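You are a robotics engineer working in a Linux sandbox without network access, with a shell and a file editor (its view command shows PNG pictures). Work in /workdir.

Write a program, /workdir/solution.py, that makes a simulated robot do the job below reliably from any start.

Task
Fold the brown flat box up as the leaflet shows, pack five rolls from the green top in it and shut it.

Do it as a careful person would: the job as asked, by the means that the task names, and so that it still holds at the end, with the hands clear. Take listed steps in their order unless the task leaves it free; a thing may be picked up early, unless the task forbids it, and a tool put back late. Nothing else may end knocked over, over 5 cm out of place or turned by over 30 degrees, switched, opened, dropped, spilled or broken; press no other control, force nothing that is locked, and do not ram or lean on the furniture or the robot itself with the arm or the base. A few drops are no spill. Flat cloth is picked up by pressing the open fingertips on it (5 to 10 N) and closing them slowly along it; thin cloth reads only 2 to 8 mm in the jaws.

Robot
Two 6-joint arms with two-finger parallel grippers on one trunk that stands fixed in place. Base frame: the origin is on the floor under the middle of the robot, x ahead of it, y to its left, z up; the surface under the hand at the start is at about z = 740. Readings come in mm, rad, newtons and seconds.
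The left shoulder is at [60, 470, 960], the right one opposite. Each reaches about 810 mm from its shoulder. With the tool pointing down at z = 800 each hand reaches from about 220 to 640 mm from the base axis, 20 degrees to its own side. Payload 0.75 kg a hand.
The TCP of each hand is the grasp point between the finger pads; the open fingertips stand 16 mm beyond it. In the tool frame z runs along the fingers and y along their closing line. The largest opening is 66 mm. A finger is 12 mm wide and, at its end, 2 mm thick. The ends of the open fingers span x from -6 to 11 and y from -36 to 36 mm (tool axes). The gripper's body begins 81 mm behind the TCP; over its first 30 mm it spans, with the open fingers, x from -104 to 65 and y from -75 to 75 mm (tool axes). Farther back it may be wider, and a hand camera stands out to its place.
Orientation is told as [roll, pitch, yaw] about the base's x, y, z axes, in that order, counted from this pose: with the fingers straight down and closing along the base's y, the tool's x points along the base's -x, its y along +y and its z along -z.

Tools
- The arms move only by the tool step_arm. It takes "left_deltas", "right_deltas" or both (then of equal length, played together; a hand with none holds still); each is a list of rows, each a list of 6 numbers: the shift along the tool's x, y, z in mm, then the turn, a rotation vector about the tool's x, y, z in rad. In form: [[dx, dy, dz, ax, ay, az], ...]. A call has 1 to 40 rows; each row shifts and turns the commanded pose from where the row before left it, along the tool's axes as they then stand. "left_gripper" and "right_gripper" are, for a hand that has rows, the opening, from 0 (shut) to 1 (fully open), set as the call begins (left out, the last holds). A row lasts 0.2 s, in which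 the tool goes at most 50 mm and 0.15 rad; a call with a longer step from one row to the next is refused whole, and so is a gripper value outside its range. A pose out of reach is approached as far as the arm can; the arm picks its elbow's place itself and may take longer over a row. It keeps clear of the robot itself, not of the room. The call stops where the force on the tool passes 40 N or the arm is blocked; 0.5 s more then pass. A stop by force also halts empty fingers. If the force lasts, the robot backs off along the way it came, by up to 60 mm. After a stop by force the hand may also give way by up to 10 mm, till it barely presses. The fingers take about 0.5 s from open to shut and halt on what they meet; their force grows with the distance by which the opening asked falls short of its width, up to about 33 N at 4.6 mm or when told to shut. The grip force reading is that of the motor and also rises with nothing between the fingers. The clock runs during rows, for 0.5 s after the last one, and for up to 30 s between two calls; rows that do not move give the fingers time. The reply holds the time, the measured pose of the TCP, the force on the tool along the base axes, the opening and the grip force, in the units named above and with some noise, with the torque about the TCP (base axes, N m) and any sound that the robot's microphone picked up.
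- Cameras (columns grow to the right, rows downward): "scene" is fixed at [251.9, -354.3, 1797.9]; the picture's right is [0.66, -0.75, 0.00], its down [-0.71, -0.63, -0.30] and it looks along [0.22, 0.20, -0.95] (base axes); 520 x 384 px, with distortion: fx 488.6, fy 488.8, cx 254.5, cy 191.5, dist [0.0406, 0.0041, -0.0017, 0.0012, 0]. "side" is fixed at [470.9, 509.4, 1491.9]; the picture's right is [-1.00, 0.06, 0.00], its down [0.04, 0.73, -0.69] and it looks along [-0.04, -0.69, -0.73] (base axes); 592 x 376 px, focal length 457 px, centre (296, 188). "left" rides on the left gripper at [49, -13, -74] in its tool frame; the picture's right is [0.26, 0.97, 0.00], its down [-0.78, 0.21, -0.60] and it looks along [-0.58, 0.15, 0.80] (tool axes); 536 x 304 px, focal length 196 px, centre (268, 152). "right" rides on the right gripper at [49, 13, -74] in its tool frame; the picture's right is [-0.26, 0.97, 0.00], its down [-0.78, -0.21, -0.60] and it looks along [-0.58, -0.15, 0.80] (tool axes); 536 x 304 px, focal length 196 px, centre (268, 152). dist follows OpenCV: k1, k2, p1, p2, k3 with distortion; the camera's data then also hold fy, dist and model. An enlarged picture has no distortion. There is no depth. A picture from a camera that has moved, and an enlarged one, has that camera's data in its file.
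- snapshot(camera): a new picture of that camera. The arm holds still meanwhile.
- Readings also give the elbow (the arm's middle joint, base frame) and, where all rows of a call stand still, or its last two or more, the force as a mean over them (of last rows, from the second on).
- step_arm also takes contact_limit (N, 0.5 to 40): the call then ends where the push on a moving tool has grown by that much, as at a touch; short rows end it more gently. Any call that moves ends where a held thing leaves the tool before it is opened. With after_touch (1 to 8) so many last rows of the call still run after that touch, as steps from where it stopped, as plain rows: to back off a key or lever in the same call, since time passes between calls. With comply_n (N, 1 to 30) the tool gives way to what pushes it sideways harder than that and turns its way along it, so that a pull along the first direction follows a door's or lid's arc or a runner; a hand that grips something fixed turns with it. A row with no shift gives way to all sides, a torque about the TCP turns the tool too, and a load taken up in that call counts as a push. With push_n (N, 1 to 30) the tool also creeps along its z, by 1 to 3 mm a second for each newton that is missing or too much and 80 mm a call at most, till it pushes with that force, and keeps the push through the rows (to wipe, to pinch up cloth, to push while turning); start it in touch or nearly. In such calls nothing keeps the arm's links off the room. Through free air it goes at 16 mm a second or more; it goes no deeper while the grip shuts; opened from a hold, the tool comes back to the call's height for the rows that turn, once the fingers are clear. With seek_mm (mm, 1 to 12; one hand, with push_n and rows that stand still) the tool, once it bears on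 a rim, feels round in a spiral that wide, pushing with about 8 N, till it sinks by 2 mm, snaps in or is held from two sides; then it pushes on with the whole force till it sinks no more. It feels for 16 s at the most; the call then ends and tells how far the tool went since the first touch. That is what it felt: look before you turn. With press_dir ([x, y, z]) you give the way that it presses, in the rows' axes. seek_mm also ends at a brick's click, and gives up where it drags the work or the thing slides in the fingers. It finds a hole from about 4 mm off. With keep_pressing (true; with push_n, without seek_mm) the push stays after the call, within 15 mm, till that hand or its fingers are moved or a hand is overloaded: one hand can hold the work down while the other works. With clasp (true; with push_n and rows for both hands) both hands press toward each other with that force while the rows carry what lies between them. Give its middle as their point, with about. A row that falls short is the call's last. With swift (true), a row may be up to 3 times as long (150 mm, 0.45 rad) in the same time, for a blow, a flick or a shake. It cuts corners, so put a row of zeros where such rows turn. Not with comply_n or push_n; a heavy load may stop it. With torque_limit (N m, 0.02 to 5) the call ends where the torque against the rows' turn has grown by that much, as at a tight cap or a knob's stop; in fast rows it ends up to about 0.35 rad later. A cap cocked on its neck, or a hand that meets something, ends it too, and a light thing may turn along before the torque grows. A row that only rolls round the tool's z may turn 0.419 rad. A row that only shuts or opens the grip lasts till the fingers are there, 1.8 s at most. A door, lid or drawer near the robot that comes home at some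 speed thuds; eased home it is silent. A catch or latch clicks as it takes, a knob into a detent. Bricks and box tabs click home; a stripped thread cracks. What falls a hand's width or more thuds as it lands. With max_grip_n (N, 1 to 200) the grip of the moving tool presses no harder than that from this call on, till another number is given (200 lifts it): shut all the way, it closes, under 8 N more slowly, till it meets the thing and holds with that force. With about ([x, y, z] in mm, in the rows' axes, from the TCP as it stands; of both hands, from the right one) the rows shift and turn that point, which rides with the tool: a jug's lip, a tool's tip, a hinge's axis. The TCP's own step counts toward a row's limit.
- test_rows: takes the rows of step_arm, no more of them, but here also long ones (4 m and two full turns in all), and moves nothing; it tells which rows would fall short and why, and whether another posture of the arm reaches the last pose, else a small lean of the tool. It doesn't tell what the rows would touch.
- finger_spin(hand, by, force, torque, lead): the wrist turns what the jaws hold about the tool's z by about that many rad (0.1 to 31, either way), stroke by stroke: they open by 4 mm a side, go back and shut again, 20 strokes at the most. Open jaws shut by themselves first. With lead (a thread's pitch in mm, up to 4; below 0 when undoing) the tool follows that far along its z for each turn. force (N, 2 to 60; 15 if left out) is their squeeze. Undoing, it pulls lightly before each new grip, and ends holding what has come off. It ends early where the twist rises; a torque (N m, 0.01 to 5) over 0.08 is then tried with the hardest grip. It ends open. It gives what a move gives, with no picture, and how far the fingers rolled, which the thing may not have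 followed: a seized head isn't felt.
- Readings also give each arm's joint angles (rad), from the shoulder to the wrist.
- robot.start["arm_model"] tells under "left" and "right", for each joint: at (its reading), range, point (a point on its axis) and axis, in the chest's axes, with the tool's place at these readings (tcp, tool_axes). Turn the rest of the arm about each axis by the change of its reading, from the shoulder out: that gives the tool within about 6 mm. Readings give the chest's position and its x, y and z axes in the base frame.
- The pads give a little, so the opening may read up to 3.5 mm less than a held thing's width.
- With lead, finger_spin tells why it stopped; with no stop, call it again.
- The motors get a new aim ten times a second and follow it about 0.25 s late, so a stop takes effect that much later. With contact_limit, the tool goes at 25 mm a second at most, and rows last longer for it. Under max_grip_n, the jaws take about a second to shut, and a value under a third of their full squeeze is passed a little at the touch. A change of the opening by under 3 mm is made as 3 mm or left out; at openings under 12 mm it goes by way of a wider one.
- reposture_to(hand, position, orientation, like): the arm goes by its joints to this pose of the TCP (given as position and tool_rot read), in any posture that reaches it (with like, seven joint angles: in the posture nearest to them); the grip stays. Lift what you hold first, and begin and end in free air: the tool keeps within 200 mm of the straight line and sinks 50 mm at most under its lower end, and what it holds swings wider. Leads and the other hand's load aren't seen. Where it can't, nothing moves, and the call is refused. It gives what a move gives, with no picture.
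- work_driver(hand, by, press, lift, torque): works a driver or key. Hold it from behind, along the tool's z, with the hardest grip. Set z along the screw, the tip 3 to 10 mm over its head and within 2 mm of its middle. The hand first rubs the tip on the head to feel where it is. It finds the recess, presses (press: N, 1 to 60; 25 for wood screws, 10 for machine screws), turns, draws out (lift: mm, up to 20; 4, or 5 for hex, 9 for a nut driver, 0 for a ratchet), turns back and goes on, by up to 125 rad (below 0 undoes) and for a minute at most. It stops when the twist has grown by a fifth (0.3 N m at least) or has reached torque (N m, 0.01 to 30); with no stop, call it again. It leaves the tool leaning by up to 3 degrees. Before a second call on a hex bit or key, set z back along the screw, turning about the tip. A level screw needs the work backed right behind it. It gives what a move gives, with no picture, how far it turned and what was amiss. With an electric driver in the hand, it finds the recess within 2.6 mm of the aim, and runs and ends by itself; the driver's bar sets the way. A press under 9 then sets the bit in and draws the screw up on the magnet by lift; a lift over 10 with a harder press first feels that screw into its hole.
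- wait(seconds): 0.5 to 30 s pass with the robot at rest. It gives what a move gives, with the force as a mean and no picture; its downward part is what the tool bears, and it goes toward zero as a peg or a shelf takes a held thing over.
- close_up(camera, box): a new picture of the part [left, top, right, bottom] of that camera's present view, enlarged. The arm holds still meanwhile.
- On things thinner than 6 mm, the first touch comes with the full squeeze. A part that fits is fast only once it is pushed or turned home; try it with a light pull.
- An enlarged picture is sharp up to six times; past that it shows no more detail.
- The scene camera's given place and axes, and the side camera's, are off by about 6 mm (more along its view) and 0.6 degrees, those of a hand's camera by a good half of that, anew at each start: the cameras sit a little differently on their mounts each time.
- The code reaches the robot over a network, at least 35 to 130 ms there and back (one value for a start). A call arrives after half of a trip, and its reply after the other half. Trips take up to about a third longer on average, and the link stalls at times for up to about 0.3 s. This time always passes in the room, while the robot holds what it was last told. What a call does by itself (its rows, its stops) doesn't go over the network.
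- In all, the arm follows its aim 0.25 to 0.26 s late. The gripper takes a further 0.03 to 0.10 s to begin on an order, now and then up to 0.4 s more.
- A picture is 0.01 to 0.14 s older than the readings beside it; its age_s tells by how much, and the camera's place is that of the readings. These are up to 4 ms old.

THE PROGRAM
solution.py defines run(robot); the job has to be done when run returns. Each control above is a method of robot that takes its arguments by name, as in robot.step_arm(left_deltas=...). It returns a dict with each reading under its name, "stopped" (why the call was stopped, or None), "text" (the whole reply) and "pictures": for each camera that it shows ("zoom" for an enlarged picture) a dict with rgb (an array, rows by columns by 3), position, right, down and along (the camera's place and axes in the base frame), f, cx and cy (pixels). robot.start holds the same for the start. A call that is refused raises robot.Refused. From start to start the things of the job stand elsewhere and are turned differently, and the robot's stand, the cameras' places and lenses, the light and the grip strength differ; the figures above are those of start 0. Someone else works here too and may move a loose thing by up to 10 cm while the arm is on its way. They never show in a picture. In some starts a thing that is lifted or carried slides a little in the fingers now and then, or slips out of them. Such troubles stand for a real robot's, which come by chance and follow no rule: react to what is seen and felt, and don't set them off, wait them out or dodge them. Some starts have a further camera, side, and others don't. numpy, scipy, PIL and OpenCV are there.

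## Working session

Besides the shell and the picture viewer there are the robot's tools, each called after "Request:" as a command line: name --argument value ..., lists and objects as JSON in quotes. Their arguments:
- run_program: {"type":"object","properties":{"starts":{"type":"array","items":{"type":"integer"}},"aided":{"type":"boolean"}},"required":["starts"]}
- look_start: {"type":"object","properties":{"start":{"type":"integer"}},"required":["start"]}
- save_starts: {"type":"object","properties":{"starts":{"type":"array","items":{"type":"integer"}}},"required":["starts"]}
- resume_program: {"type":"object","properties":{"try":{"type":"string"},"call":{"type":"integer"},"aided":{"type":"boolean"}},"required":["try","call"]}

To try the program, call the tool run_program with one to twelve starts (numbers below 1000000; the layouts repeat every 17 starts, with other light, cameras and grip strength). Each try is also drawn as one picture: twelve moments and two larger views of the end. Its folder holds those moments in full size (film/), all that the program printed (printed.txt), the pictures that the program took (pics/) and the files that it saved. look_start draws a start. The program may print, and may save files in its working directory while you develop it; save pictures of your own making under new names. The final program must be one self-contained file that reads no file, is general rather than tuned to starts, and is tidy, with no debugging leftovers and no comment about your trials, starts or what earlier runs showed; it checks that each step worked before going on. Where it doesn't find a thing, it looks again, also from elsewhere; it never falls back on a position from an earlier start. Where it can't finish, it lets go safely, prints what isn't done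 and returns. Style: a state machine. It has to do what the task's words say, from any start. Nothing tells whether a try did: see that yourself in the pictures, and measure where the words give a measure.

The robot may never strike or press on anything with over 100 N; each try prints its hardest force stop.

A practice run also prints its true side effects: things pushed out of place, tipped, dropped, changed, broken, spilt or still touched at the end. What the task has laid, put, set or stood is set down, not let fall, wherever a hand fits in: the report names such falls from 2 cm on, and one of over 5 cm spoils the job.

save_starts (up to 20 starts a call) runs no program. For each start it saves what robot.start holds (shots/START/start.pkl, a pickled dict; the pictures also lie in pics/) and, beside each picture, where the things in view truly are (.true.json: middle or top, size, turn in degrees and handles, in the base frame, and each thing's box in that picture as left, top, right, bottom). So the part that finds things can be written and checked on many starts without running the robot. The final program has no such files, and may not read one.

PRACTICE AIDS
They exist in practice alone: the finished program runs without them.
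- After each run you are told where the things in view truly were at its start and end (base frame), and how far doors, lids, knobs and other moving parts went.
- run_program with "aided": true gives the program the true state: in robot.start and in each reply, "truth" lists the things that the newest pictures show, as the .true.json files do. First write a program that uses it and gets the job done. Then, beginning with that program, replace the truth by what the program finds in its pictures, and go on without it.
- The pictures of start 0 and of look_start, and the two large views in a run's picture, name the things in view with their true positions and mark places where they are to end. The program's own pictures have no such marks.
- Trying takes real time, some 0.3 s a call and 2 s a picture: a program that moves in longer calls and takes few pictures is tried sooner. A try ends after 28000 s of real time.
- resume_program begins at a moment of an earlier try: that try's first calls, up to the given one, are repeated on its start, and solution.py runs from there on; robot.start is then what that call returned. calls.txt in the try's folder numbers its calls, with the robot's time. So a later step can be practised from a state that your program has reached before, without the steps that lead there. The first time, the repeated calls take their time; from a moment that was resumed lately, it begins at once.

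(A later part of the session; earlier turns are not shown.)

```bash
cd /workdir; cat src/4_rig.py src/5_moves.py
```

```text
# ------------------------------------------------------------------------------------------------------------ arms

LEVER = vec(450, 450, 350, 200, 200, 40)
STIFFNESS = vec(43, 265, 227, 10.4, 37, 10.4) * 1e3
FULL_GRIP = 200


def pose_read(reading, hand):
    rot = Rotation.from_euler("xyz", reading[hand + "_tool_rot"]).as_matrix() @ DOWN
    return frame(rot, reading[hand + "_position"])


def row_of(a, b):
    d = inverse(a) @ b
    return [float(x) for x in (*d[:3, 3], *rotvec_of(d[:3, :3]))]


class Hand:
    """One arm with its gripper and camera. It is led by its joints, ahead of them by what their friction takes."""

    def __init__(self, name, robot, world):
        self.name, self.robot, self.world = name, robot, world
        self.read(robot.start)
        self.learned = {1: np.zeros(6), -1: np.zeros(6)}
        self.taken_at, self.clicks, self.other = None, 0, None
        self.start_here()
        picture = robot.start["pictures"][name]
        self.given_mount, self.fitted_mount = inverse(self.reading) @ View(name, picture).given, None
        self.view(picture)

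    def read(self, reading):
        self.reading = pose_read(reading, self.name)
        listed = np.delete(reading[self.name + "_joint angles"], 2)
        q = joints_for(self.name, self.reading, listed)
        self.q = listed if q is None or abs(listed[4]) < 0.1 else q
        self.width = reading[self.name + "_width"]
        self.force, self.borne = np.linalg.norm(reading[self.name + "_ft_force"]), reading[self.name + "_ft_force"][2]

    def start_here(self):
        self.sent, self.aim = self.reading, self.q.copy()
        self.way, self.lag, self.run_up, self.press = np.zeros(6), np.zeros(6), np.zeros(6), 0.0

    def drop_plans(self):
        """Forgets what was planned and not played."""
        commanded = joints_for(self.name, self.sent, self.q)
        self.aim, self.press = self.q.copy(), 0.0
        self.lag = np.zeros(6) if commanded is None else np.clip(self.q - commanded, -0.03, 0.03)

    @property
    def pose(self):
        return self.world.tool(self.name, self.q)

    @property
    def goal(self):
        return self.world.tool(self.name, self.aim)

    def joints(self, pose):
        offset = self.world.x[JOINT_OFFSET[self.name]]
        q = joints_for(self.name, pose, self.aim + offset)
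        if q is None:
            raise Setback(f"a pose is out of the {self.name} hand's reach")
        return q - offset

    def wrist_turn(self, pose):
        """How far the last joint is turned at a pose; large where it is out of reach."""
        q = joints_for(self.name, pose)
        return 9.0 if q is None else abs(q[5])

    def friction_lag(self, q, way):
        behind = apply(arm_frames(self.name, q)[-1], vec(0, 0, -90))
        reach = np.linalg.norm((behind - SHOULDER[self.name])[:2])
        forward = vec(-4, -17, -6, -3, -7, -4) * 1e-3 + self.learned[1]
        backward = vec(3, max(12 + 0.1 * (reach - 280), 12), 10, 4, 3, 3) * 1e-3 + self.learned[-1]
        return np.where(way > 0, forward, backward)

    def plan(self, poses, step=30.0, twist=0.11, press=0.0, at=0.0):
        """Commands that carry the tool through true poses, at last pressing down with a point of its closing line."""
        commands, self.run_up = [], np.zeros(6)
        poses = spaced([self.goal] + list(poses), step, twist)
        for pose, push in zip(poses, np.linspace(self.press, press, len(poses) + 1)[1:]):
            q = self.joints(pose)
            dq = q - self.aim
            way = np.where(np.abs(dq) < 1e-6, self.way, np.sign(dq))
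            self.run_up = np.where(way == self.way, self.run_up, 0) + np.abs(dq)
            self.lag += np.clip(self.friction_lag(q, way) - self.lag, -8 * np.abs(dq), 8 * np.abs(dq))
            self.aim, self.way = q, way
            wrench = np.concatenate([-push * EZ, np.cross(pose[:3, :3] @ (TIP + at * EY), -push * EZ)])
            lead = jacobian(self.name, q).T @ wrench / STIFFNESS
            lead[1] *= np.interp(self.lag[1], (-0.01, 0.02), (1.0, 1.35))
            commands.append(arm_frames(self.name, q - self.lag + lead)[-1])
        self.press = press
        return commands

    def correction(self):
        """The next command that takes up what is left of the joints' misses."""
        miss = self.aim - self.q
        for j in np.flatnonzero(np.abs(miss) * LEVER > 0.5):
            way = np.sign(miss[j])
            ahead = self.q[j] - (self.aim[j] - self.lag[j])
            usual = self.friction_lag(self.aim, np.full(6, way))[j]
            if way != self.way[j] or way * (ahead - usual) > 0.004:
                self.lag[j] = usual + way * 0.002
            else:
                self.lag[j] -= 0.8 * miss[j]
            self.way[j] = way
        return arm_frames(self.name, self.aim - self.lag)[-1]

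    def send(self, commands, width=None, grip=None):
        """Plays commands, with an opening in mm and a limit on the grip in N."""
        orders = {} if grip is None else {"max_grip_n": grip}
        if width is not None:
            orders[self.name + "_gripper"] = float(np.clip(width / OPEN, 0, 1))
        while commands:
            commands = spaced([self.sent] + commands, 48, 0.14)
            part, commands = commands[:40], commands[40:]
            orders[self.name + "_deltas"] = [row_of(a, b) for a, b in zip([self.sent] + part, part)]
            reply = self.robot.step_arm(**orders)
            self.read(reply)
            self.sent = part[-1]
            self.listen(reply)
            trouble = reply["stopped"] or next((key for key in reply if "out of reach" in key), None)
            if trouble:
                row, kept = re.search(r"row (\d+)", trouble), self.other.sent
                self.other.read(reply)
                self.other.sent = self.other.reading
                self.reset_commands(reply)
                if not ("left the tool" in trouble and row) or self.taken_at is not None:
                    self.other.start_here()
                    self.start_here()
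                    raise Setback(trouble)
                commands = part[int(row.group(1)) - 1:] + commands
                if self.other.press or self.other.width < 20:
                    self.other.send([kept])

    def reset_commands(self, reply):
        """After a stop the commanded pose is not known; this makes it that of the readings."""
        position, angles, joints = (list(reply[f"{self.name}_{key}"]) for key in ("position", "tool_rot", "joint angles"))
        self.sent = self.reading
        with contextlib.suppress(self.robot.Refused):
            self.listen(self.robot.reposture_to(hand=self.name, position=position, orientation=angles, like=joints))

    def listen(self, reply):
        self.clicks += str(reply.get("heard", "")).count("click")

    def push(self, poses, width=None, grip=None, settle=0, tolerance=1.0, **way):
        """Goes through poses, in touch with something or not, and corrects the last up to `settle` times."""
        self.send(self.plan(poses, **way), width, grip)
        self.settle(settle, tolerance)

    def move(self, poses, width=None, grip=None, settle=0, tolerance=1.0, **way):
        """Goes through poses in free air, and learns from the miss how the joints lag."""
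        self.send(self.plan(poses, **way), width, grip)
        for j in np.flatnonzero(self.run_up > 0.02):
            self.learned[int(self.way[j])][j] += 0.4 * np.clip(self.q[j] - self.aim[j], -0.015, 0.015)
        self.settle(settle, tolerance)

    def settle(self, times, tolerance):
        for _ in range(times):
            mm, degrees = apart(self.goal @ shift(*TIP), self.pose @ shift(*TIP))
            if mm < tolerance and degrees < tolerance / 2:
                return
            self.send([self.correction()])

    def set_width(self, width, rows=2, grip=None):
        self.send([self.sent] * rows, width, grip)

    def travel(self, goal, width=None, above=110.0, then=(), **way):
        """Goes up, across and down to a pose, turning the wrist the way that keeps it off its stops."""
        a, b = self.pose, goal.copy()
        a[2, 3], b[2, 3] = max(a[2, 3], TABLE_Z + above), max(b[2, 3], TABLE_Z + above)
        a, b = (pose if (near := within_reach(self.name, pose, 6)) is None else near for pose in (a, b))
        qa = self.joints(a) + self.world.x[JOINT_OFFSET[self.name]]
        qb = joints_for(self.name, b)
        if qb is None:
            raise Setback(f"a pose is out of the {self.name} hand's reach")
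        if abs(qb[3]) > 2:
            qb = joints_for(self.name, b, np.zeros(6))
        path = [frame(arm_frames(self.name, qa + k * (qb - qa))[-1][:3, :3], a[:3, 3] + k * (b - a)[:3, 3])
                for k in np.linspace(0, 1, 7)]
        path = [pose if (near := within_reach(self.name, pose, 5)) is None else near for pose in path]
        grip = FULL_GRIP if self.taken_at is None else None
        self.move(path + [goal, *then], width, grip, step=45, twist=0.13, **way)

    def view(self, picture):
        view = View(self.name, picture)
        if self.fitted_mount is None and self.width > OPEN - 4:
            self.fitted_mount = fit_mount(view, self.given_mount, self.width)
        q = joints_for(self.name, view.given @ inverse(self.given_mount), self.q)
        view.joints = self.q.copy() if q is None or abs(self.q[4]) < 0.1 else q
        view.mount = self.given_mount if self.fitted_mount is None else self.fitted_mount
        view.pose = self.world.camera(view)
        return view

    def look(self):
        view = self.view(self.robot.snapshot(camera=self.name)["pictures"][self.name])
        view.hide(view.pose @ inverse(view.mount), self.width)
        view.hide(self.other.pose, self.other.width)
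        return view


def jaws(base, side, point, roll, width, lean=0.0):
    """Jaws that close along a frame's x, with the inner fingertip at a point and the outer one rolled up."""
    rot = turn_deg(-EY, roll) @ turn_deg(EX, lean) @ np.column_stack([side * EY, side * EX, -EZ])
    return base @ frame(rot, point - rot @ (TIP - side * width / 2 * EY))


class Across:
    """Poses of a hand whose jaws close across one of the box's creases, in that crease's frame."""

    def __init__(self, hand, name, along=0.0, lean=0.0):
        self.hand, self.local, self.lean = hand, crease_frame(name, along), lean
        turns = {}
        for self.side in (1, -1):
            upright = within_reach(hand.name, self.inner(vec(0, 0, 20), 0, OPEN, 0))
            turns[self.side] = 9.0 if upright is None else hand.wrist_turn(upright)
        self.side = min(turns, key=turns.get)

    @property
    def frame(self):
        return self.hand.world.box() @ self.local

    def inner(self, point, roll, width, lean=None):
        return jaws(self.frame, self.side, point, roll, width, self.lean if lean is None else lean)

    def middle(self, point, roll, width, lean=None):
        return self.inner(point - width / 2 * xz(roll), roll, width, lean)

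    def outer(self, point, roll, width=OPEN, lean=None):
        return self.inner(point - width * xz(roll), roll, width, lean)

    def inner_tip(self):
        return apply(inverse(self.frame) @ self.hand.pose, TIP - self.side * self.hand.width / 2 * EY)
# ----------------------------------------------------------------------------------------------------------- moves

PRESSED = -0.5
MOST_ROLL = 47
PAD_SLOPE = 5.0
BACK_SLOPE = 24.7
FLAP_ALONG = {"near side": 0, "far side": -45, "near wing": -227, "far wing": -245, "tuck": 0, "rim": 0}


def up(mm):
    return shift(0, 0, mm)


def span(length, pin, fold, roll):
    """With the inner fingertip `pin` before the crease: the opening at which the outer finger meets the flap, and
    how far up its pad the flap's edge is."""
    over = length * sin(fold - roll) - pin * sin(roll) - HALF * cos(roll)
    if fold - roll > 90 - PAD_SLOPE:
        return (pin * sin(fold) + HALF + HALF * cos(fold)) / sin(fold - roll), over
    reach = (length * cos(fold) + pin) * cos(roll) + (length * sin(fold) - HALF) * sin(roll)
    return reach + HALF * sin(fold - roll) - sin(PAD_SLOPE) * over, over


def rest_after(fold):
    """Where a crease springs back to from a fold."""
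    return max(0.59 * (fold - 15), 0.0)


class FlapPass:
    """One pass of one hand over a flap: the inner finger pins the card, the outer one rolls the flap up and over."""

    def __init__(self, across, name):
        self.across, self.hand, self.name = across, across.hand, name
        self.length = FLAP_LENGTH[name]
        self.start = max(self.hand.world.fold(name), 0.0)
        extent = span(self.length, 0, self.start, 0)[0]
        self.pin = min(61 - extent, 12 if self.start < 8 else 0.8 * self.length)
        self.width = min(extent + self.pin + 5, OPEN)
        self.roll = np.interp(self.start, (6, 10, 30), (-2.4, -1.5, 1))

    def over(self, height=None):
        if height is None:
            height = max(self.length * sin(self.start) + 14, 30)
        return self.across.inner(vec(-self.pin, 0, height), self.roll, self.width)

    def lean(self):
        """The lean along the crease that keeps the wrist from lying straight as the hand rolls."""
        def bend(lean):
            poses = (self.across.inner(vec(-20, 0, 30), roll, 2, lean) for roll in range(25, 53, 7))
            return min(0.4, *(0 if (q := joints_for(self.hand.name, pose)) is None else q[4] for pose in poses))
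        return max((0, 10, -10), key=lambda lean: bend(lean) - abs(lean) * 1e-3)

    def land(self):
        hand = self.hand
        at = -self.across.side * self.width * np.interp(self.start, (6, 10, 30), (0.25, 0.45, 0.5))
        hand.move([self.over()], settle=1)
        hand.move([self.over(5)], step=15, settle=2, tolerance=0.8)
        hand.send(hand.plan([self.over(0)], 4, 0.1)
                  + hand.plan([self.over(PRESSED)], 0.3, 0.1, 14, at))
        if not 21 < hand.force < 28:
            hand.push([self.over(PRESSED)], press=np.clip(39 - hand.force, 4, 24), at=at)

    def fold(self, last):
        """Folds the flap toward `last` as far as this hold allows; gives how far that is."""
        hand, across, length, start = self.hand, self.across, self.length, self.start
        side, lean = across.side, self.lean()
        outward = unit((across.frame[:3, 3] - SHOULDER[hand.name])[:2]) @ across.frame[:2, 0]
        press = min(hand.press, 14) + np.interp(outward, (-0.7, 0, 0.7), (-2, 1, 5))
        tip, pin, pull, first = self.pin, self.pin, 0.0, []
        if start < 38:
            hand.set_width(self.width - 14, rows=1, grip=8)
            tip, pin, pull = -across.inner_tip()[0], hand.width + 0.5 - span(length, 0, start, 0)[0], 3.0
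            first = hand.plan([across.inner(vec(-tip - pull, 0, PRESSED), self.roll, hand.width)], 2, 0.025,
                              press, -side * hand.width / 4)
        over = span(length, pin, start, 0)[1]
        most = next((roll for roll in range(MOST_ROLL, 20, -3)
                     if spare_reach(hand.name, across.inner(vec(-tip - 6, 0, 0), roll, 15, lean)) > 12), 20)
        rolls = np.linspace(0, most, 48)
        folds = [a + min(math.degrees(math.asin(min((over + pin * sin(a) + HALF * cos(a)) / length, 1))), 80)
                 for a in rolls]
        end = last if folds[-1] - most > 43 else min(folds[-1], last)
        pad = most + PAD_SLOPE
        while span(length, pin, end, most)[0] < 3 or (
                end > 140 and (length * cos(end) + pin) * cos(pad) + (length * sin(end) - HALF) * sin(pad) < 0):
            end -= 1

        def at(fold):
            roll = np.interp(fold, folds, rolls)
            width = span(length, pin, fold, roll)[0]
            point = vec(-tip - pull * (1 + min((fold - start) / 40, 1)), 0, PRESSED)
            return across.inner(point, roll, width, lean * np.clip((roll - 12) / 20, 0, 1)), width

        stops = np.linspace(start, end, math.ceil((end - start) / 22) + 1)
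        for a, b in zip(stops, stops[1:]):
            width, press = at(b)[1], max(press - max(hand.force - 30, 0) - 1.5 * (a > 60), 6)
            path = hand.plan([at(fold)[0] for fold in np.linspace(a, b, 4)[1:]], 4, 0.035 if a < 25 else 0.06,
                             press, -side * width / 2)
            try:
                hand.send(first + path, max(width - (6 if b < 100 else 1.5), 0), 9 if b < 70 else 13)
            except Setback:
                end = (a + b) / 2
                break
            first = []
        tip, pull = -across.inner_tip()[0], 0.0
        hand.push([at(end)[0]], press=4, at=-side * hand.width / 2)
        back = max(rest_after(end), start) - 6
        for fold in np.linspace(end, back, math.ceil((end - back) / 24) + 1)[1:]:
            pose, width = at(fold)
            hand.push([pose], width + 1, FULL_GRIP, step=8, twist=0.1, press=3, at=-side * width / 2)
        hand.send(hand.plan([up(3) @ pose], 2, 0.1) + hand.plan([up(length + 14) @ pose], 25, 0.1))
        return end


FINGERTIP = np.array([(x, y, 0) for x in (-4.65, 4.65) for y in (0, 3.1)])


def ear_pose(hand, name, fold, width=20.0, gap=0.0):
    """One fingertip low on the outer face of an ear that stands at this fold, leaning away from the other hand."""
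    s, e = (1 if "far" in name else -1), (1 if "front" in name else -1)
    box, ear = hand.world.box(), panel_frames({PANELS[name][0]: 77, name: fold})[name]
    point, normal = apply(ear, vec(118.5 * s, 126 * e, -HALF)), -ear[:3, 2]
    lean = turn_deg(EY, s * np.interp(fold, (20, 70, 140), (5, 0, -16)))
    pose = within_reach(hand.name, box @ about(point, lean) @ pointing(point, -90 * e, 24, 180), 19)
    if pose is None:
        raise Setback(f"the {name} is out of reach")
    clear = (-(FINGERTIP * (1, -s * e, 1)) @ (inverse(box) @ pose)[:3, :3].T @ normal).max()
    aside = box[:3, :3] @ (normal * clear + s * gap * EX)
    return frame(pos=aside) @ pose @ shift(0, s * e * width / 2, 0)


def ear_view(name):
    """Where a hand looks at an ear from, in the box's frame."""
    s, e = (1 if "far" in name else -1), (1 if "front" in name else -1)
    return pointing(vec(50 * s - 20, 125 * e, 100), -75 * e, 10)


def lip_point(front, lip, r, off=0.0):
    """A point on the outer face of the rim and inner wall, r from the rim's crease (the front crease's frame)."""
    return (WALL * xz(front) + RIM * xz(front + min(0.75 * lip, 90)) + (r - RIM) * xz(front + lip)
            + (HALF + off) * xz(front + lip - 90))


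def front_folds(front, lip):
    rim = min(0.75 * lip, 82)
    return {"front": front, "rim": rim, "inner": lip - rim}


def side_pose(box, name, r, fold, out=0.0, lift=0.0):
    """The right hand astride a side wall, r from its crease, leaning to the back."""
    s = 1 if "far" in name else -1
    tip = vec(s * (106.5 + r * cos(fold) + out), -25, r * sin(fold) + lift)
    return box @ about(tip, turn_deg(EY, s * (90 - fold))) @ pointing(tip, 90, 25, 180)


def paddle(across, back, lid, at=134.0, width=OPEN):
    """The back of the inner finger under the lid, `at` from its crease."""
    roll = -45
    end = WALL * xz(back) + LID * xz(back + lid) + HALF * xz(back + lid - 90)
    tip = end - (LID - at) * xz(max(back + lid, 90 + BACK_SLOPE + roll))
    return across.inner(tip + 3.1 * xz(roll) * np.clip((160 - back - lid) / 50, 0, 1), roll, width)


def poke(across, y, z, roll=-50):
    """Shut fingertips that come from before the front wall, at a point of the box's middle plane."""
    return across.inner(vec(y - 81.6, 0, z - HALF) + 3.1 * xz(roll), roll, 0)


def tuck_face(rise, fold, r, off=0.0):
    """y and z of a point on the tuck flap's outer face, with the lid risen by an angle from shut."""
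    way = rise - fold
    return (vec(-81.6 + LID * cos(rise), 54.2 + LID * sin(rise)) + r * vec(cos(way), sin(way))
            + (HALF + off) * vec(-sin(way), cos(way)))


def roll_hold(hand, point, tilt, others, floor=TABLE_Z, fits=None):
    """The pose in which a hand, so much tilted, has a roll with its fingers clear of the other rolls, or None."""
    if np.linalg.norm(point - SHOULDER[hand][:2]) > 600 + HAND * sin(tilt):
        return None
    outward = bearing(point - SHOULDER[hand][:2])
    for toward in outward + np.array(sorted(range(-85, 91, 5), key=abs)):
        pose = pointing(vec(*point, floor + 13), toward, tilt) @ shift(0, 0, 6)
        fingers = apply(pose, [(TIP[0], side * 39, 8) for side in (1, -1)])[:, :2]
        if (all(np.linalg.norm(fingers - other, axis=1).min() > ROLL_RADIUS + 15 for other in others)
                and (fits is None or fits(pose)) and all(is_handy(hand, up(z) @ pose) for z in (0, 65))):
            return pose
    return None


def clear_of_walls(box, pose):
    """Whether the open fingers stay off the walls of the box as the tool comes straight down to a pose."""
    fingers = apply(inverse(box) @ pose, [finger_section(side, 62, back) for side in (1, -1) for back in (0, 25, 48)])
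    return (np.abs(fingers[..., 0]) < 106).all() and (np.abs(fingers[..., 1] + 2.5) < 75).all()
```

```bash
cd /workdir; cat src/dev.py src/x1.py; cat sum.sh lock.sh seg.sh v.sh; cat build.py
```

```text
# ================= DEV HOOKS =================
import sys,pickle,base64,zlib,time,traceback,copy
np.set_printoptions(linewidth=200,suppress=True,precision=1)
SHORT={'right side':'near side','left side':'far side','right front ear':'near front ear','left front ear':'far front ear','right back ear':'near back ear','left back ear':'far back ear','front wall':'front','wall top':'rim','inner wall':'inner','back wall':'back','lid':'lid','lid flap':'tuck','right lid wing':'near wing','left lid wing':'far wing'}
def truth(reply):
    out={}
    for t in reply.get('truth',None) or []:
        n=t['name']
        if n=='brown flat box': out['box']=(*t['centre'],(t['yaw']+360)%360-180,t['tilt'])
        elif 'now' in t and n.startswith('brown'): out[SHORT.get(n[15:],n[15:])]=t['now']
        elif n=='roll': out.setdefault('rolls',[]).append((*t['centre'],t.get('tilt',0)))
    return out
def brief(n): return ''.join(w[0] for w in n.split()).upper() if ' ' in n else n
LOGF=open('log.txt','w'); LOOKF=open('looks.pkl','wb'); MARKS={}; G={}
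def log(*a): print(*a,file=LOGF); LOGF.flush()
def where():
    f=sys._getframe(2); names=[]
    while f and len(names)<2:
        n=f.f_code.co_name
        if n not in ('send','push','move','settle','set_width','travel','g','dev_send','look','observe','look_from','dev_see','wrapped','<lambda>','scene_view'): names.append(f'{n}:{f.f_lineno}')
        f=f.f_back
    return names[0]
def tline(tr):
    b=tr.get('box')
    return ' '.join(f'{brief(k)}={v:.0f}' for k,v in sorted(tr.items()) if k not in('box','rolls') and abs(v)>0.6)+(f' box {b[0]:.0f} {b[1]:.0f} {b[3]:.0f}'+(f' UP {b[2]:.0f} {b[4]}' if b[2]>742 or b[4]>1 else '') if b else '')
class Counted:
    def __init__(self,robot,n=0): self._r=robot; self.n=n; self.start=robot.start; self.Refused=robot.Refused; self.last=robot.start; self.picture=None
    def __getattr__(self,k):
        f=getattr(self._r,k)
        def g(**kw):
            self.n+=1
            r=self.last=f(**kw)
            if 'left_ft_force' in r:
                if r['stopped']: log('   stop;',r['stopped'],'forces before',G.get('F'),'after',r['left_ft_force'],r['right_ft_force'])
                G['F']=r['left_ft_force'],r['right_ft_force']
            if k in('snapshot','close_up'): self.picture=list(r['pictures'].values())[0]
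            if k=='step_arm':
                name='left' if 'left_deltas' in kw else 'right'; job=G['job']; hand=getattr(job,name)
                q=joints_for(name,pose_read(r,name),hand.aim); q=hand.q if q is None else q
                B=inverse(job.world.box()); T=B@job.world.tool(name,q); w=r[name+'_width']
                tip=apply(T,TIP); miss=tip-apply(B@hand.goal,TIP); F=B[:3,:3]@np.array(r[name+'_ft_force'])
                f0=lambda v:','.join(f'{x:.0f}' for x in v)
                extra=' '.join(f'[{kk[:60]}: {str(v)[:75]}]' for kk,v in r.items() if (kk not in self.start and kk!='truth' and 'joints allow' not in kk and 'mean force' not in kk and 'stops so far' not in kk and 'stopped in' not in kk) or (kk=='stopped' and v))
                log(f"{self.n} {r['t']:.0f}s {where()} {name[0].upper()}{len(kw[name+'_deltas'])} tip {f0(tip)} miss {f0(miss)} w{w:.0f} g{r[name+'_grasp_force']:.0f} F{f0(F)} |",tline(truth(r)),extra)
            return r
        return g
_see=World.see
def dev_see(self,view,options=(),reach=12,earlier=()):
    R=G['robot']; tr=truth(R.last); before=dict(x=self.x.copy(),cov=self.cov.copy()); t0=time.time()
    ok=_see(self,view,options,reach,earlier); f=self.folds(); b=tr.get('box')
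    p={k:(cv2.imencode('.png',np.ascontiguousarray(v[:,:,::-1]))[1] if k=='rgb' else v) for k,v in R.picture.items()}
    pickle.dump(dict(n=R.n,where=where(),name=view.name,picture=p,hidden=np.packbits(view.hidden),joints=view.joints,mount=getattr(view,'mount',None),options=list(options),reach=reach,earlier=len(earlier),truth=tr,ok=ok,after=self.x.copy(),**before),LOOKF); LOOKF.flush()
    errs=' '.join(f'{brief(k)}={f[k]:.0f}/{tr[k]:.0f}' for k in HINGES if k in tr and (abs(f[k]-tr[k])>3 or (options and k in options[0]))) if tr else ' '.join(f'{brief(k)}={v:.0f}' for k,v in f.items() if abs(v)>0.6)
    log(f"{R.n} SEE {view.name} {where()} {'ok' if ok else 'FAIL'} clash {outline_clash(view,self.box_in(view),panel_frames(f)):.2f} {time.time()-t0:.1f}s box",
        f'{self.x[0]:.0f} {self.x[1]:.0f} {math.degrees(self.x[2]):.1f}', 'err',vec(self.x[0]-b[0],self.x[1]-b[1],math.degrees(self.x[2])-b[3]) if b else '',errs)
    if OPTS.get('truth')=='1' and tr:
        bad={k:tr[k] for k in HINGES if k in tr and abs(f[k]-tr[k])>5}
        if bad or not ok:
            self.x,self.cov=before['x'],before['cov']
            self.expect({k:tr[k] for k in HINGES if k in tr and (abs(tr[k]-self.fold(k))>2 or k in bad)},1.0)
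            if b and not ok and view.name!='scene':
                for i,(v,s) in enumerate(((b[0],3),(b[1],3),(math.radians(b[3]),0.02))): self.reset(i,v,s)
            ok2=_see(self,view,(),reach); log('    truth used',list(bad),ok2); ok=ok2 or bool(b)
    return ok
World.see=dev_see
def snapshot_job(job):
    d={k:v for k,v in job.__dict__.items() if k not in('robot','world','left','right','scene','pinning')}
    hands={h.name:{k:v for k,v in h.__dict__.items() if k not in('robot','world','other')} for h in (job.left,job.right)}
    scene={k:v for k,v in job.scene.__dict__.items() if not(isinstance(v,np.ndarray) and v.size>100)}
    return copy.deepcopy(dict(job=d,hands=hands,world=job.world.__dict__,scene=scene,pinning=job.pinning.name if job.pinning else None))
def restore_job(m,robot):
    job=Job.__new__(Job); job.__dict__.update(m['job']); job.robot=robot; job.world=World(); job.world.__dict__.update(m['world'])
    for n,d in m['hands'].items():
        h=Hand.__new__(Hand); h.__dict__.update(d); h.robot,h.world=robot,job.world; h.__dict__.setdefault("taken_at",None); setattr(job,n,h)
    job.left.other,job.right.other=job.right,job.left
    job.scene=View.__new__(View); job.scene.__dict__.update(m['scene']); job.pinning=getattr(job,m['pinning']) if m['pinning'] else None
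    return job
def fingerprint(r):
    if 'right_position' in r: return np.array([*r['left_position'],*r['right_position'],r['t']])
    p=list(r['pictures'].values())[0]; return np.array([*p['position'],p['f'],p['cx'],p['cy'],p['rgb'].mean()])
def mismatch(m,r):
    if 'right_position' in r: return sum(np.abs(m['hands'][h]['reading'][:3,3]-r[h+'_position']).sum() for h in SHOULDER)
    return np.abs(m['print']-fingerprint(r)).sum()
def mark(label,state=None):
    key=f"{label}.{G['robot'].n}"; MARKS[key]=dict(snapshot_job(G['job']),call=G['robot'].n,state=state or label,print=fingerprint(G['robot'].last))
    pickle.dump(MARKS,open('marks.pkl','wb')); log('=== MARK',key,f"real {time.time()-G['t0']:.0f}")
class Enough(Exception): pass
def wrap_state(name):
    f=getattr(Job,name)
    def wrapped(self):
        mark(name)
        if name==OPTS.get('stop'): raise Enough()
        try: return f(self)
        except (Setback,G['robot'].Refused) as e:
            log('!!! SETBACK',name,e,' <- '.join(f'{x.name}:{x.lineno}' for x in traceback.extract_tb(e.__traceback__)[:0:-1]))
            G['setbacks']=G.get('setbacks',0)+1
            if G['setbacks']>int(OPTS.get('setbacks',99)): raise Enough()
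            raise
    setattr(Job,name,wrapped)
def shot(name,centre=(0,0,30),half=190):
    job=G['job']; job.scene_view(apply(job.world.box(),[np.array(centre)+half*vec(np.cos(a),np.sin(a),0) for a in np.arange(0,6.28,0.5)]))
    cv2.imwrite(name+'.png',G['robot'].picture['rgb'][:,:,::-1]); log('SHOT',name,tline(truth(G['robot'].last)),np.round(truth(G['robot'].last).get('rolls',[])).tolist())
real_run=run
def run(robot):
    G['t0']=time.time()
    for n in STEPS: wrap_state(n)
    if STATE and robot.start.get("t",1)>0:
        m=min(pickle.loads(zlib.decompress(base64.b64decode(STATE))),key=lambda m:mismatch(m,robot.start)); R=G['robot']=Counted(robot,m['call']); job=restore_job(m,R); state=OPTS.get('state',m['state'])
    else:
        R=G['robot']=Counted(robot); job=Job(R); state='survey'
    G['job']=job; log('start keys',list(robot.start)[:5])
    try:
        if 'experiment' in globals(): experiment(job)
        else: real_run(R,job,state)
    except Enough: pass
    except Exception: log(traceback.format_exc()[-700:]); print(traceback.format_exc()[-300:])
    shot('end'); log('END real',round(time.time()-G['t0']),'offsets',*(np.degrees(job.world.x[s]) for s in JOINT_OFFSET.values()))
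    print('calls',R.n,'setbacks',G.get('setbacks',0)); print(' '*2600)
def experiment(job):
    h=job.left; R=job.robot
    def cyc(tag):
        base=h.sent
        out=[]
        for d in ((0,0,25),(0,0,0),(0,0,-25),(0,0,0)):
            h.send([shift(*d)@base]*2); out.append(np.round(h.reading[:3,3]-h.sent[:3,3],1))
        log('CYC',h.name,tag,*out)
    def rep(pose,tag,like=True):
        rpy=Rotation.from_matrix(pose[:3,:3]@DOWN.T).as_euler('xyz')
        r=R.reposture_to(hand=h.name,position=[float(v) for v in pose[:3,3]],orientation=[float(v) for v in rpy])
        h.read(r); h.sent=pose
    job.lock()
    for h in (job.left,job.right):
        h.move([up(30)@h.goal])
        cyc('before'); cyc('before2')
        rep(h.sent,'same'); cyc('after same'); cyc('after same')
#!/bin/bash
# sum.sh : setbacks and end of the newest batch
./v.sh "SETBACK|SHOT|Error|Trace" "FBE|NBE|NFE|FFE" 400 | sed -E 's/stopped in row ([0-9]+) \((left|right) hand\): the force[^;]*; the commanded pose is now the measured one/FORCE \2/; s/!!! SETBACK/!/; s/\[\[.*//' | cut -c1-170
#!/bin/bash
# lock.sh dirs... : the lock state's log
for d in "$@"; do echo "## $d"; awk '/MARK lock/{f=1} f{print} /MARK lid_flaps/{if(f)exit}' $d/log.txt | grep -E "${G:-press_tabs|work_walls|SETBACK|stop;}" | sed -E 's/ (FBE|NBE|NFE|FFE|NS|FS)=[-0-9/]+//g; s/^([0-9]+) [0-9]+s /\1 /; s/:[0-9]{4}//; s/press_tabs_home/P/; s/work_walls/W/; s/stop; stopped in row.*forces before/STOP/; s/\[stopped.*//; s/ clash [0-9.]+ [0-9.]+s//; s/front=9[01] //' | cut -c1-125 | tail -n ${N:-14}; done
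#!/bin/bash
# seg.sh RUN START from-call to-call [drop-keys-regex]
awk -v a=$3 -v b=$4 '{n=$1+0} n>=a&&n<=b || (/^!!!|^===/ && last>=a && last<=b) {print} n>0{last=n}' /workdir/runs/$(printf %03d $((10#$1)))_start$2/log.txt | sed -E "s/ (${5:-FBE|NBE})=[-0-9/]+//g; s/^([0-9]+) [0-9]+s /\1 /; s/\[stopped: stopped in row [0-9]+ \([a-z]+ hand\): the (held thing|force)[^]]*\]/[\1]/; s/:[0-9]{4} / /" | cut -c1-${6:-165}
#!/bin/bash
# v.sh [grep] [drop-keys] [cols] [run] : compact view of the newest run's logs
n=$(ls /workdir/runs | sort | tail -1 | cut -d_ -f1)
for d in /workdir/runs/${RUN:-$n}_start${S:-*}; do echo "## $(basename $d)"; grep -E "${1:-.}" $d/log.txt | sed -E "s/ (${2:-FBE|NBE})=[-0-9/]+//g; s/^([0-9]+) [0-9]+s /\1 /; s/:[0-9]{3,4}\b//g; s/\[stopped: stopped in row ([0-9]+) \([a-z]+ hand\): the (held|force)[^]]*\]/[\2 \1]/; s/ clash [0-9.]+ [0-9.]+s//" | grep -v "^   stop;" | cut -c1-${3:-150}; done
#!/usr/bin/env python3
"""build.py final | dev [RUN@label] [K=V ...]"""
import sys,glob,pickle,base64,zlib,os
args=sys.argv[1:]
parts=[open(f).read().strip('\n') for f in sorted(glob.glob('/workdir/src/[0-9]_*.py'))]
src='\n\n\n'.join(parts)+'\n'
open('/workdir/tmp/sol.py','w').write(src)
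if not args: sys.exit()
if args[0]=='dev':
    state=None; opts={}; ms=[]
    for a in args[1:]:
        if '=' in a: k,v=a.split('=',1); opts[k]=v
        elif '@' in a:
            run,label=a.split('@'); run,_,st=run.partition('/'); d=glob.glob(f'/workdir/runs/{int(run):03d}_'+(f'start{st}' if st else '*'))[0]
            marks=pickle.load(open(d+'/marks.pkl','rb'))
            key=[k for k in marks if k==label] or [k for k in marks if k.startswith(label)]
            m=marks[key[0]]; print('resume',d.split('/')[-1],key[0],m['call'])
            ms.append(m); state=base64.b64encode(zlib.compress(pickle.dumps(ms))).decode()
    src+=f'\n\nSTATE={state!r}\nOPTS={opts!r}\n'+open('/workdir/src/dev.py').read()
    if 'extra' in opts: src+='\n\n'+open('/workdir/src/'+opts['extra']+'.py').read()
open('/workdir/solution.py','w').write(src)
```

```bash
cd /workdir; sed -n 268,326p src/6_job.py; cat src/3_world.py
```

```text
        across = Across(self.left, "front")
        self.look_from(self.left, across.outer(vec(75, 0, 120), -5) @ shift(45, 0, 0), FRONT_OPTIONS)
        return max(self.world.fold("front"), 0), max(self.world.fold("rim") + self.world.fold("inner"), 0)

    def lift_front(self, front, lip):
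        """Goes under the raised lip and carries the front wall upright."""
        hand = self.left
        across = Across(hand, "front")

        def outer(point):
            return across.outer(point, -35)

        depth = min((lip_point(front, lip, 57.5)[2] - 2) / sin(50), 32)
        path = [lip_point(front + b, l, 57.5) - depth * xz(max(front + b + l, 50)) for b, l in ((0, lip), (0, 35), (5, 50))]
        hand.travel(outer(path[0] + vec(45, 0, 25)), OPEN)
        hand.move([outer(path[0] + vec(20, 0, 1)), outer(path[0] + vec(4, 0, 0))], step=10, settle=1)
        rise = ((10, 45, 20), (20, 42, 14), (35, 38, 14), (50, 36, 14), (65, 36, 14), (80, 36, 14), (94, 36, 14))
        path += [lip_point(*stage) for stage in rise if stage[0] > front + 5]
        hand.push([outer(point) for point in path], step=5)
        back = lip_point(70, 30, 14), lip_point(50, 25, 14), lip_point(45, 22, 14, 25), lip_point(45, 22, 70, 45)
        hand.push([outer(point) for point in back], step=10)
        self.world.expect(front_folds(40, 24), 10)
        self.world.expect({name: self.world.fold(name) - 5 for name in ("near side", "far side")}, 6)

    def hold_side(self, name, press=0):
        """Takes a side wall in the right hand's jaws and holds it a little past upright."""
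        hand, box = self.right, self.world.box()
        hand.move([up(max(TABLE_Z + 90 - hand.goal[2, 3], 0)) @ hand.goal, side_pose(box, name, 30, 90, 9, 45)],
                  48, FULL_GRIP, step=25)
        hand.move([side_pose(box, name, 30, 90, 9)], step=15, settle=1)
        hand.push([side_pose(box, name, 30, 90, 4)] + [side_pose(box, name, 30, 94)] * 2, 0)
        if press:
            hand.push([side_pose(box, name, 29.5, 94)], step=0.2, press=press)

    def let_side_go(self, name):
        hand, box = self.right, self.world.box()
        hand.push([side_pose(box, name, 30, 92)])
        hand.set_width(30, rows=1)
        hand.move([side_pose(box, name, 30, 90, 0, 50)])

    def roll_lip_over(self):
        """Pushes the front wall up against the ears, turns its lip inward and sets the sides upright."""
        hand = self.left
        across, folds = Across(hand, "front", -35, -10), {name: self.world.fold(name) for name in ("rim", "inner")}
        lip = sum(folds.values())

        def pose(point, roll, width):
            return across.inner(point + 3 * xz(roll), roll, width)

        def fold_to(stages, width):
            hand.push([pose(lip_point(b, l, 33), roll, width) for b, l, roll in stages], width,
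                      step=4, settle=1, tolerance=2)

        hand.travel(pose(vec(140, 0, 45), -42, 4), 4, above=150)
        self.unpin()
        self.hold_side("near side", press=7)
        if lip < 60:
            hand.move([pose(vec(122, 0, 22), -42, 4)], step=15, settle=1)
            hand.push([pose(vec(90, 0, 24), -42, 4), pose(lip_point(30, lip, 33), -42, 4)], step=6)
# ----------------------------------------------------------------------------------------------------------- world

PLACE = slice(0, 3)
FOLDS = slice(3, 17)
FIXED_CAMERA = {"scene": slice(17, 23), "side": slice(23, 29)}
JOINT_OFFSET = {"left": slice(29, 35), "right": slice(35, 41)}
PLAY = {"left": slice(41, 47), "right": slice(47, 53)}
MOUNT_TURN = {"left": slice(53, 56), "right": slice(56, 59)}
PLAY_SIGMA = vec(0.6, 0.6, 0.6, 0.002, 0.002, 0.002)


def fold_index(name):
    return FOLDS.start + HINGES.index(name)


class World:
    """Kalman estimate of the box's place and folds, of the arms' joint offsets and of the cameras' mounts."""

    def __init__(self):
        self.x, sigma = np.zeros(59), np.zeros(59)
        sigma[PLACE], sigma[FOLDS] = (30, 30, 0.1), 0.05
        for part in FIXED_CAMERA.values():
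            sigma[part] = (6, 6, 10, 0.01, 0.01, 0.01)
        for hand in SHOULDER:
            sigma[JOINT_OFFSET[hand]] = (0.015, 0.015, 0.02, 0.04, 0.04, 0.04)
            sigma[PLAY[hand]], sigma[MOUNT_TURN[hand]] = PLAY_SIGMA, 0.005
        self.cov = np.diag(sigma ** 2)

    def box(self, x=None):
        return on_table(*(self.x if x is None else x)[PLACE])

    def folds(self, x=None):
        return dict(zip(HINGES, (self.x if x is None else x)[FOLDS]))

    def fold(self, name):
        return self.x[fold_index(name)]

    def reset(self, index, value, sigma):
        self.x[index] = value
        self.cov[index, :] = self.cov[:, index] = 0
        self.cov[index, index] = sigma ** 2

    def expect(self, folds, sigma):
        for name, angle in folds.items():
            self.reset(fold_index(name), angle, sigma)

    def loosen(self, mm, degrees):
        self.cov[PLACE, PLACE] += np.diag(vec(mm, mm, math.radians(degrees)) ** 2)

    def moved_to(self, box):
        self.x[PLACE] = *box[:2, 3], math.radians(bearing(box[:, 0]))
        self.loosen(8, 3)

    def tool(self, hand, q, x=None):
        return arm_frames(hand, q + (self.x if x is None else x)[JOINT_OFFSET[hand]])[-1]

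    def camera(self, view, x=None):
        x = self.x if x is None else x
        if view.name in FIXED_CAMERA:
            return view.given @ nudge(x[FIXED_CAMERA[view.name]])
        return (self.tool(view.name, view.joints, x) @ nudge(x[PLAY[view.name]])
                @ about(TIP, turn(x[MOUNT_TURN[view.name]])) @ view.mount)

    def box_in(self, view, x=None):
        return inverse(self.camera(view, x)) @ self.box(x)

    def fit(self, view, x, reaches, panels):
        """The estimate and its covariance after fitting these panels' outline from x on; None without enough of it."""
        parts = [PLACE, FOLDS] + [table[view.name] for table in (FIXED_CAMERA, JOINT_OFFSET, PLAY, MOUNT_TURN)
                                  if view.name in table]
        steps, prior = np.diag(np.sqrt(np.diag(self.cov)) * 1e-3), np.linalg.inv(self.cov)
        for reach in reaches:
            placed, frames = self.box_in(view, x), panel_frames(self.folds(x))
            outline = Outline(view, placed, frames, reach, panels)
            if outline.count < 12:
                return None
            misfit, jac = outline.misfit(placed, frames), np.zeros((outline.count, len(x)))
            for part in parts:
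                for i in np.flatnonzero(steps.diagonal()[part] > (1e-4 if part is FOLDS else 0)) + part.start:
                    y = x + steps[i]
                    moved = (placed, panel_frames(self.folds(y))) if part is FOLDS else (self.box_in(view, y), frames)
                    jac[:, i] = (outline.misfit(*moved) - misfit) / steps[i, i]
            x, info = robust_step(misfit, jac, x, self.x, prior, max(reach / 4, 0.4), 0.5)
        cov = np.linalg.inv(info)
        return x, (cov + cov.T) / 2

    def see(self, view, options=(), reach=12, earlier=()):
        """Takes in a picture of the box and tells whether the model fits it.

        It chooses among the options for unsure folds, with the help of earlier pictures of the box as it stands.
        """
        sights = [(other, other.box) for other in earlier]
        if view.name in PLAY:
            for i, sigma in enumerate(PLAY_SIGMA):
                self.reset(PLAY[view.name].start + i, 0.0, sigma)
        steady = [name for name in PANELS if not options or name not in carried_by(options[0])]
        x = (self.fit(view, self.x, [r for r in (40, 24, 12, 6) if r <= reach], steady) or [self.x])[0]
        trials = []
        for option in likely_folds([(view, self.box_in(view, x))] + sights, self.folds(x), options) if options else [{}]:
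            trial, guess = copy.deepcopy(self), x.copy()
            trial.expect(option, 6.0)
            guess[FOLDS] = np.where([name in option for name in HINGES], trial.x[FOLDS], x[FOLDS])
            fitted = trial.fit(view, guess, (8, 4, 2, 1.5), PANELS)
            if fitted:
                seen = view, self.box_in(view, fitted[0]), panel_frames(self.folds(fitted[0]))
                shown, lacking = edge_support(*seen)
                if outline_clash(*seen) < 0.25 and lacking < 0.4 * shown:
                    surprise = np.minimum(((fitted[0] - self.x)[FOLDS] / 15) ** 2, 10).sum()
                    support = sum(likeness(*sight, seen[2]) for sight in [seen[:2]] + sights)
                    trials.append((support - surprise, fitted))
        if not trials:
            return False
        _, fitted = max(trials, key=lambda trial: trial[0])
        self.x, self.cov = fitted
        for name in options[0] if options else ():
            if self.cov[fold_index(name), fold_index(name)] > 9:
                self.expect({name: self.fold(name)}, 3.0)
        view.pose, view.box = self.camera(view), self.box_in(view)
        return True
```

```bash
cd /workdir; grep -n "MARK\|SETBACK" runs/103_start6/log.txt | cut -c1-200; grep -n "MARK\|SETBACK" runs/103_start11/log.txt | cut -c1-200 | tail -22
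```

```text
2:=== MARK survey.0 real 0
19:=== MARK clear.16 real 16
60:=== MARK near_side.63 real 48
136:=== MARK far_side.138 real 109
217:=== MARK lip.218 real 168
263:=== MARK back_ears.263 real 204
274:!!! SETBACK back_ears the box does not look as expected observe:1254 <- bring:1372 <- turn_ears_in:1434 <- back_ears:1759
281:=== MARK back_ears.277 real 215
318:=== MARK front_ears.313 real 254
357:=== MARK front_wall.351 real 296
367:=== MARK lip_over.360 real 309
396:!!! SETBACK lip_over the box does not look as expected observe:1254 <- roll_lip_over:1518 <- lip_over:1782
405:=== MARK front_wall.395 real 338
414:=== MARK lip_over.403 real 346
439:!!! SETBACK lip_over the box does not look as expected observe:1254 <- roll_lip_over:1518 <- lip_over:1782
448:=== MARK front_wall.434 real 371
452:!!! SETBACK front_wall the box does not look as expected observe:1254 <- bring:1363 <- front_wall:1767
458:=== MARK front_wall.441 real 379
475:=== MARK lip_over.457 real 392
500:!!! SETBACK lip_over the box does not look as expected observe:1254 <- roll_lip_over:1518 <- lip_over:1782
509:=== MARK front_wall.488 real 417
518:=== MARK lip_over.496 real 425
543:!!! SETBACK lip_over the box does not look as expected observe:1254 <- roll_lip_over:1518 <- lip_over:1782
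352:=== MARK back_ears.353 real 274
399:=== MARK front_ears.399 real 317
437:=== MARK front_wall.436 real 355
447:=== MARK lip_over.445 real 368
489:=== MARK lock.486 real 402
518:!!! SETBACK lock stopped in row 3 (left hand): the arm was blocked (hand on the other arm); the commanded pose is now the measured one send:881 <- push:898 <- work_walls:1587 <- press_tabs_home:15
527:=== MARK front_wall.522 real 439
545:=== MARK lip_over.539 real 452
577:=== MARK lock.570 real 479
596:=== MARK lid_flaps.588 real 494
685:!!! SETBACK lid_flaps stopped in row 4 (right hand): the force on the tool passed its limit at 45 N (the readings are from after the stop); the commanded pose is now the measured one send:881 <- m
693:=== MARK lid_flaps.681 real 563
867:=== MARK to_rolls.854 real 699
878:=== MARK back_wall.864 real 707
897:=== MARK pack.882 real 730
967:=== MARK shut.956 real 773
1002:=== MARK check.990 real 830
1007:!!! SETBACK check the box does not look as expected observe:1254 <- look_from:1262 <- check:1899
1014:=== MARK shut.998 real 840
1030:!!! SETBACK shut stopped in row 3 (right hand): the force on the tool passed its limit at 40 N (the readings are from after the stop); the commanded pose is now the measured one send:881 <- push:
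1040:=== MARK shut.1020 real 880
1053:!!! SETBACK shut stopped in row 1 (right hand): the force on the tool passed its limit at 40 N (the readings are from after the stop); the commanded pose is now the measured one send:881 <- settl
```

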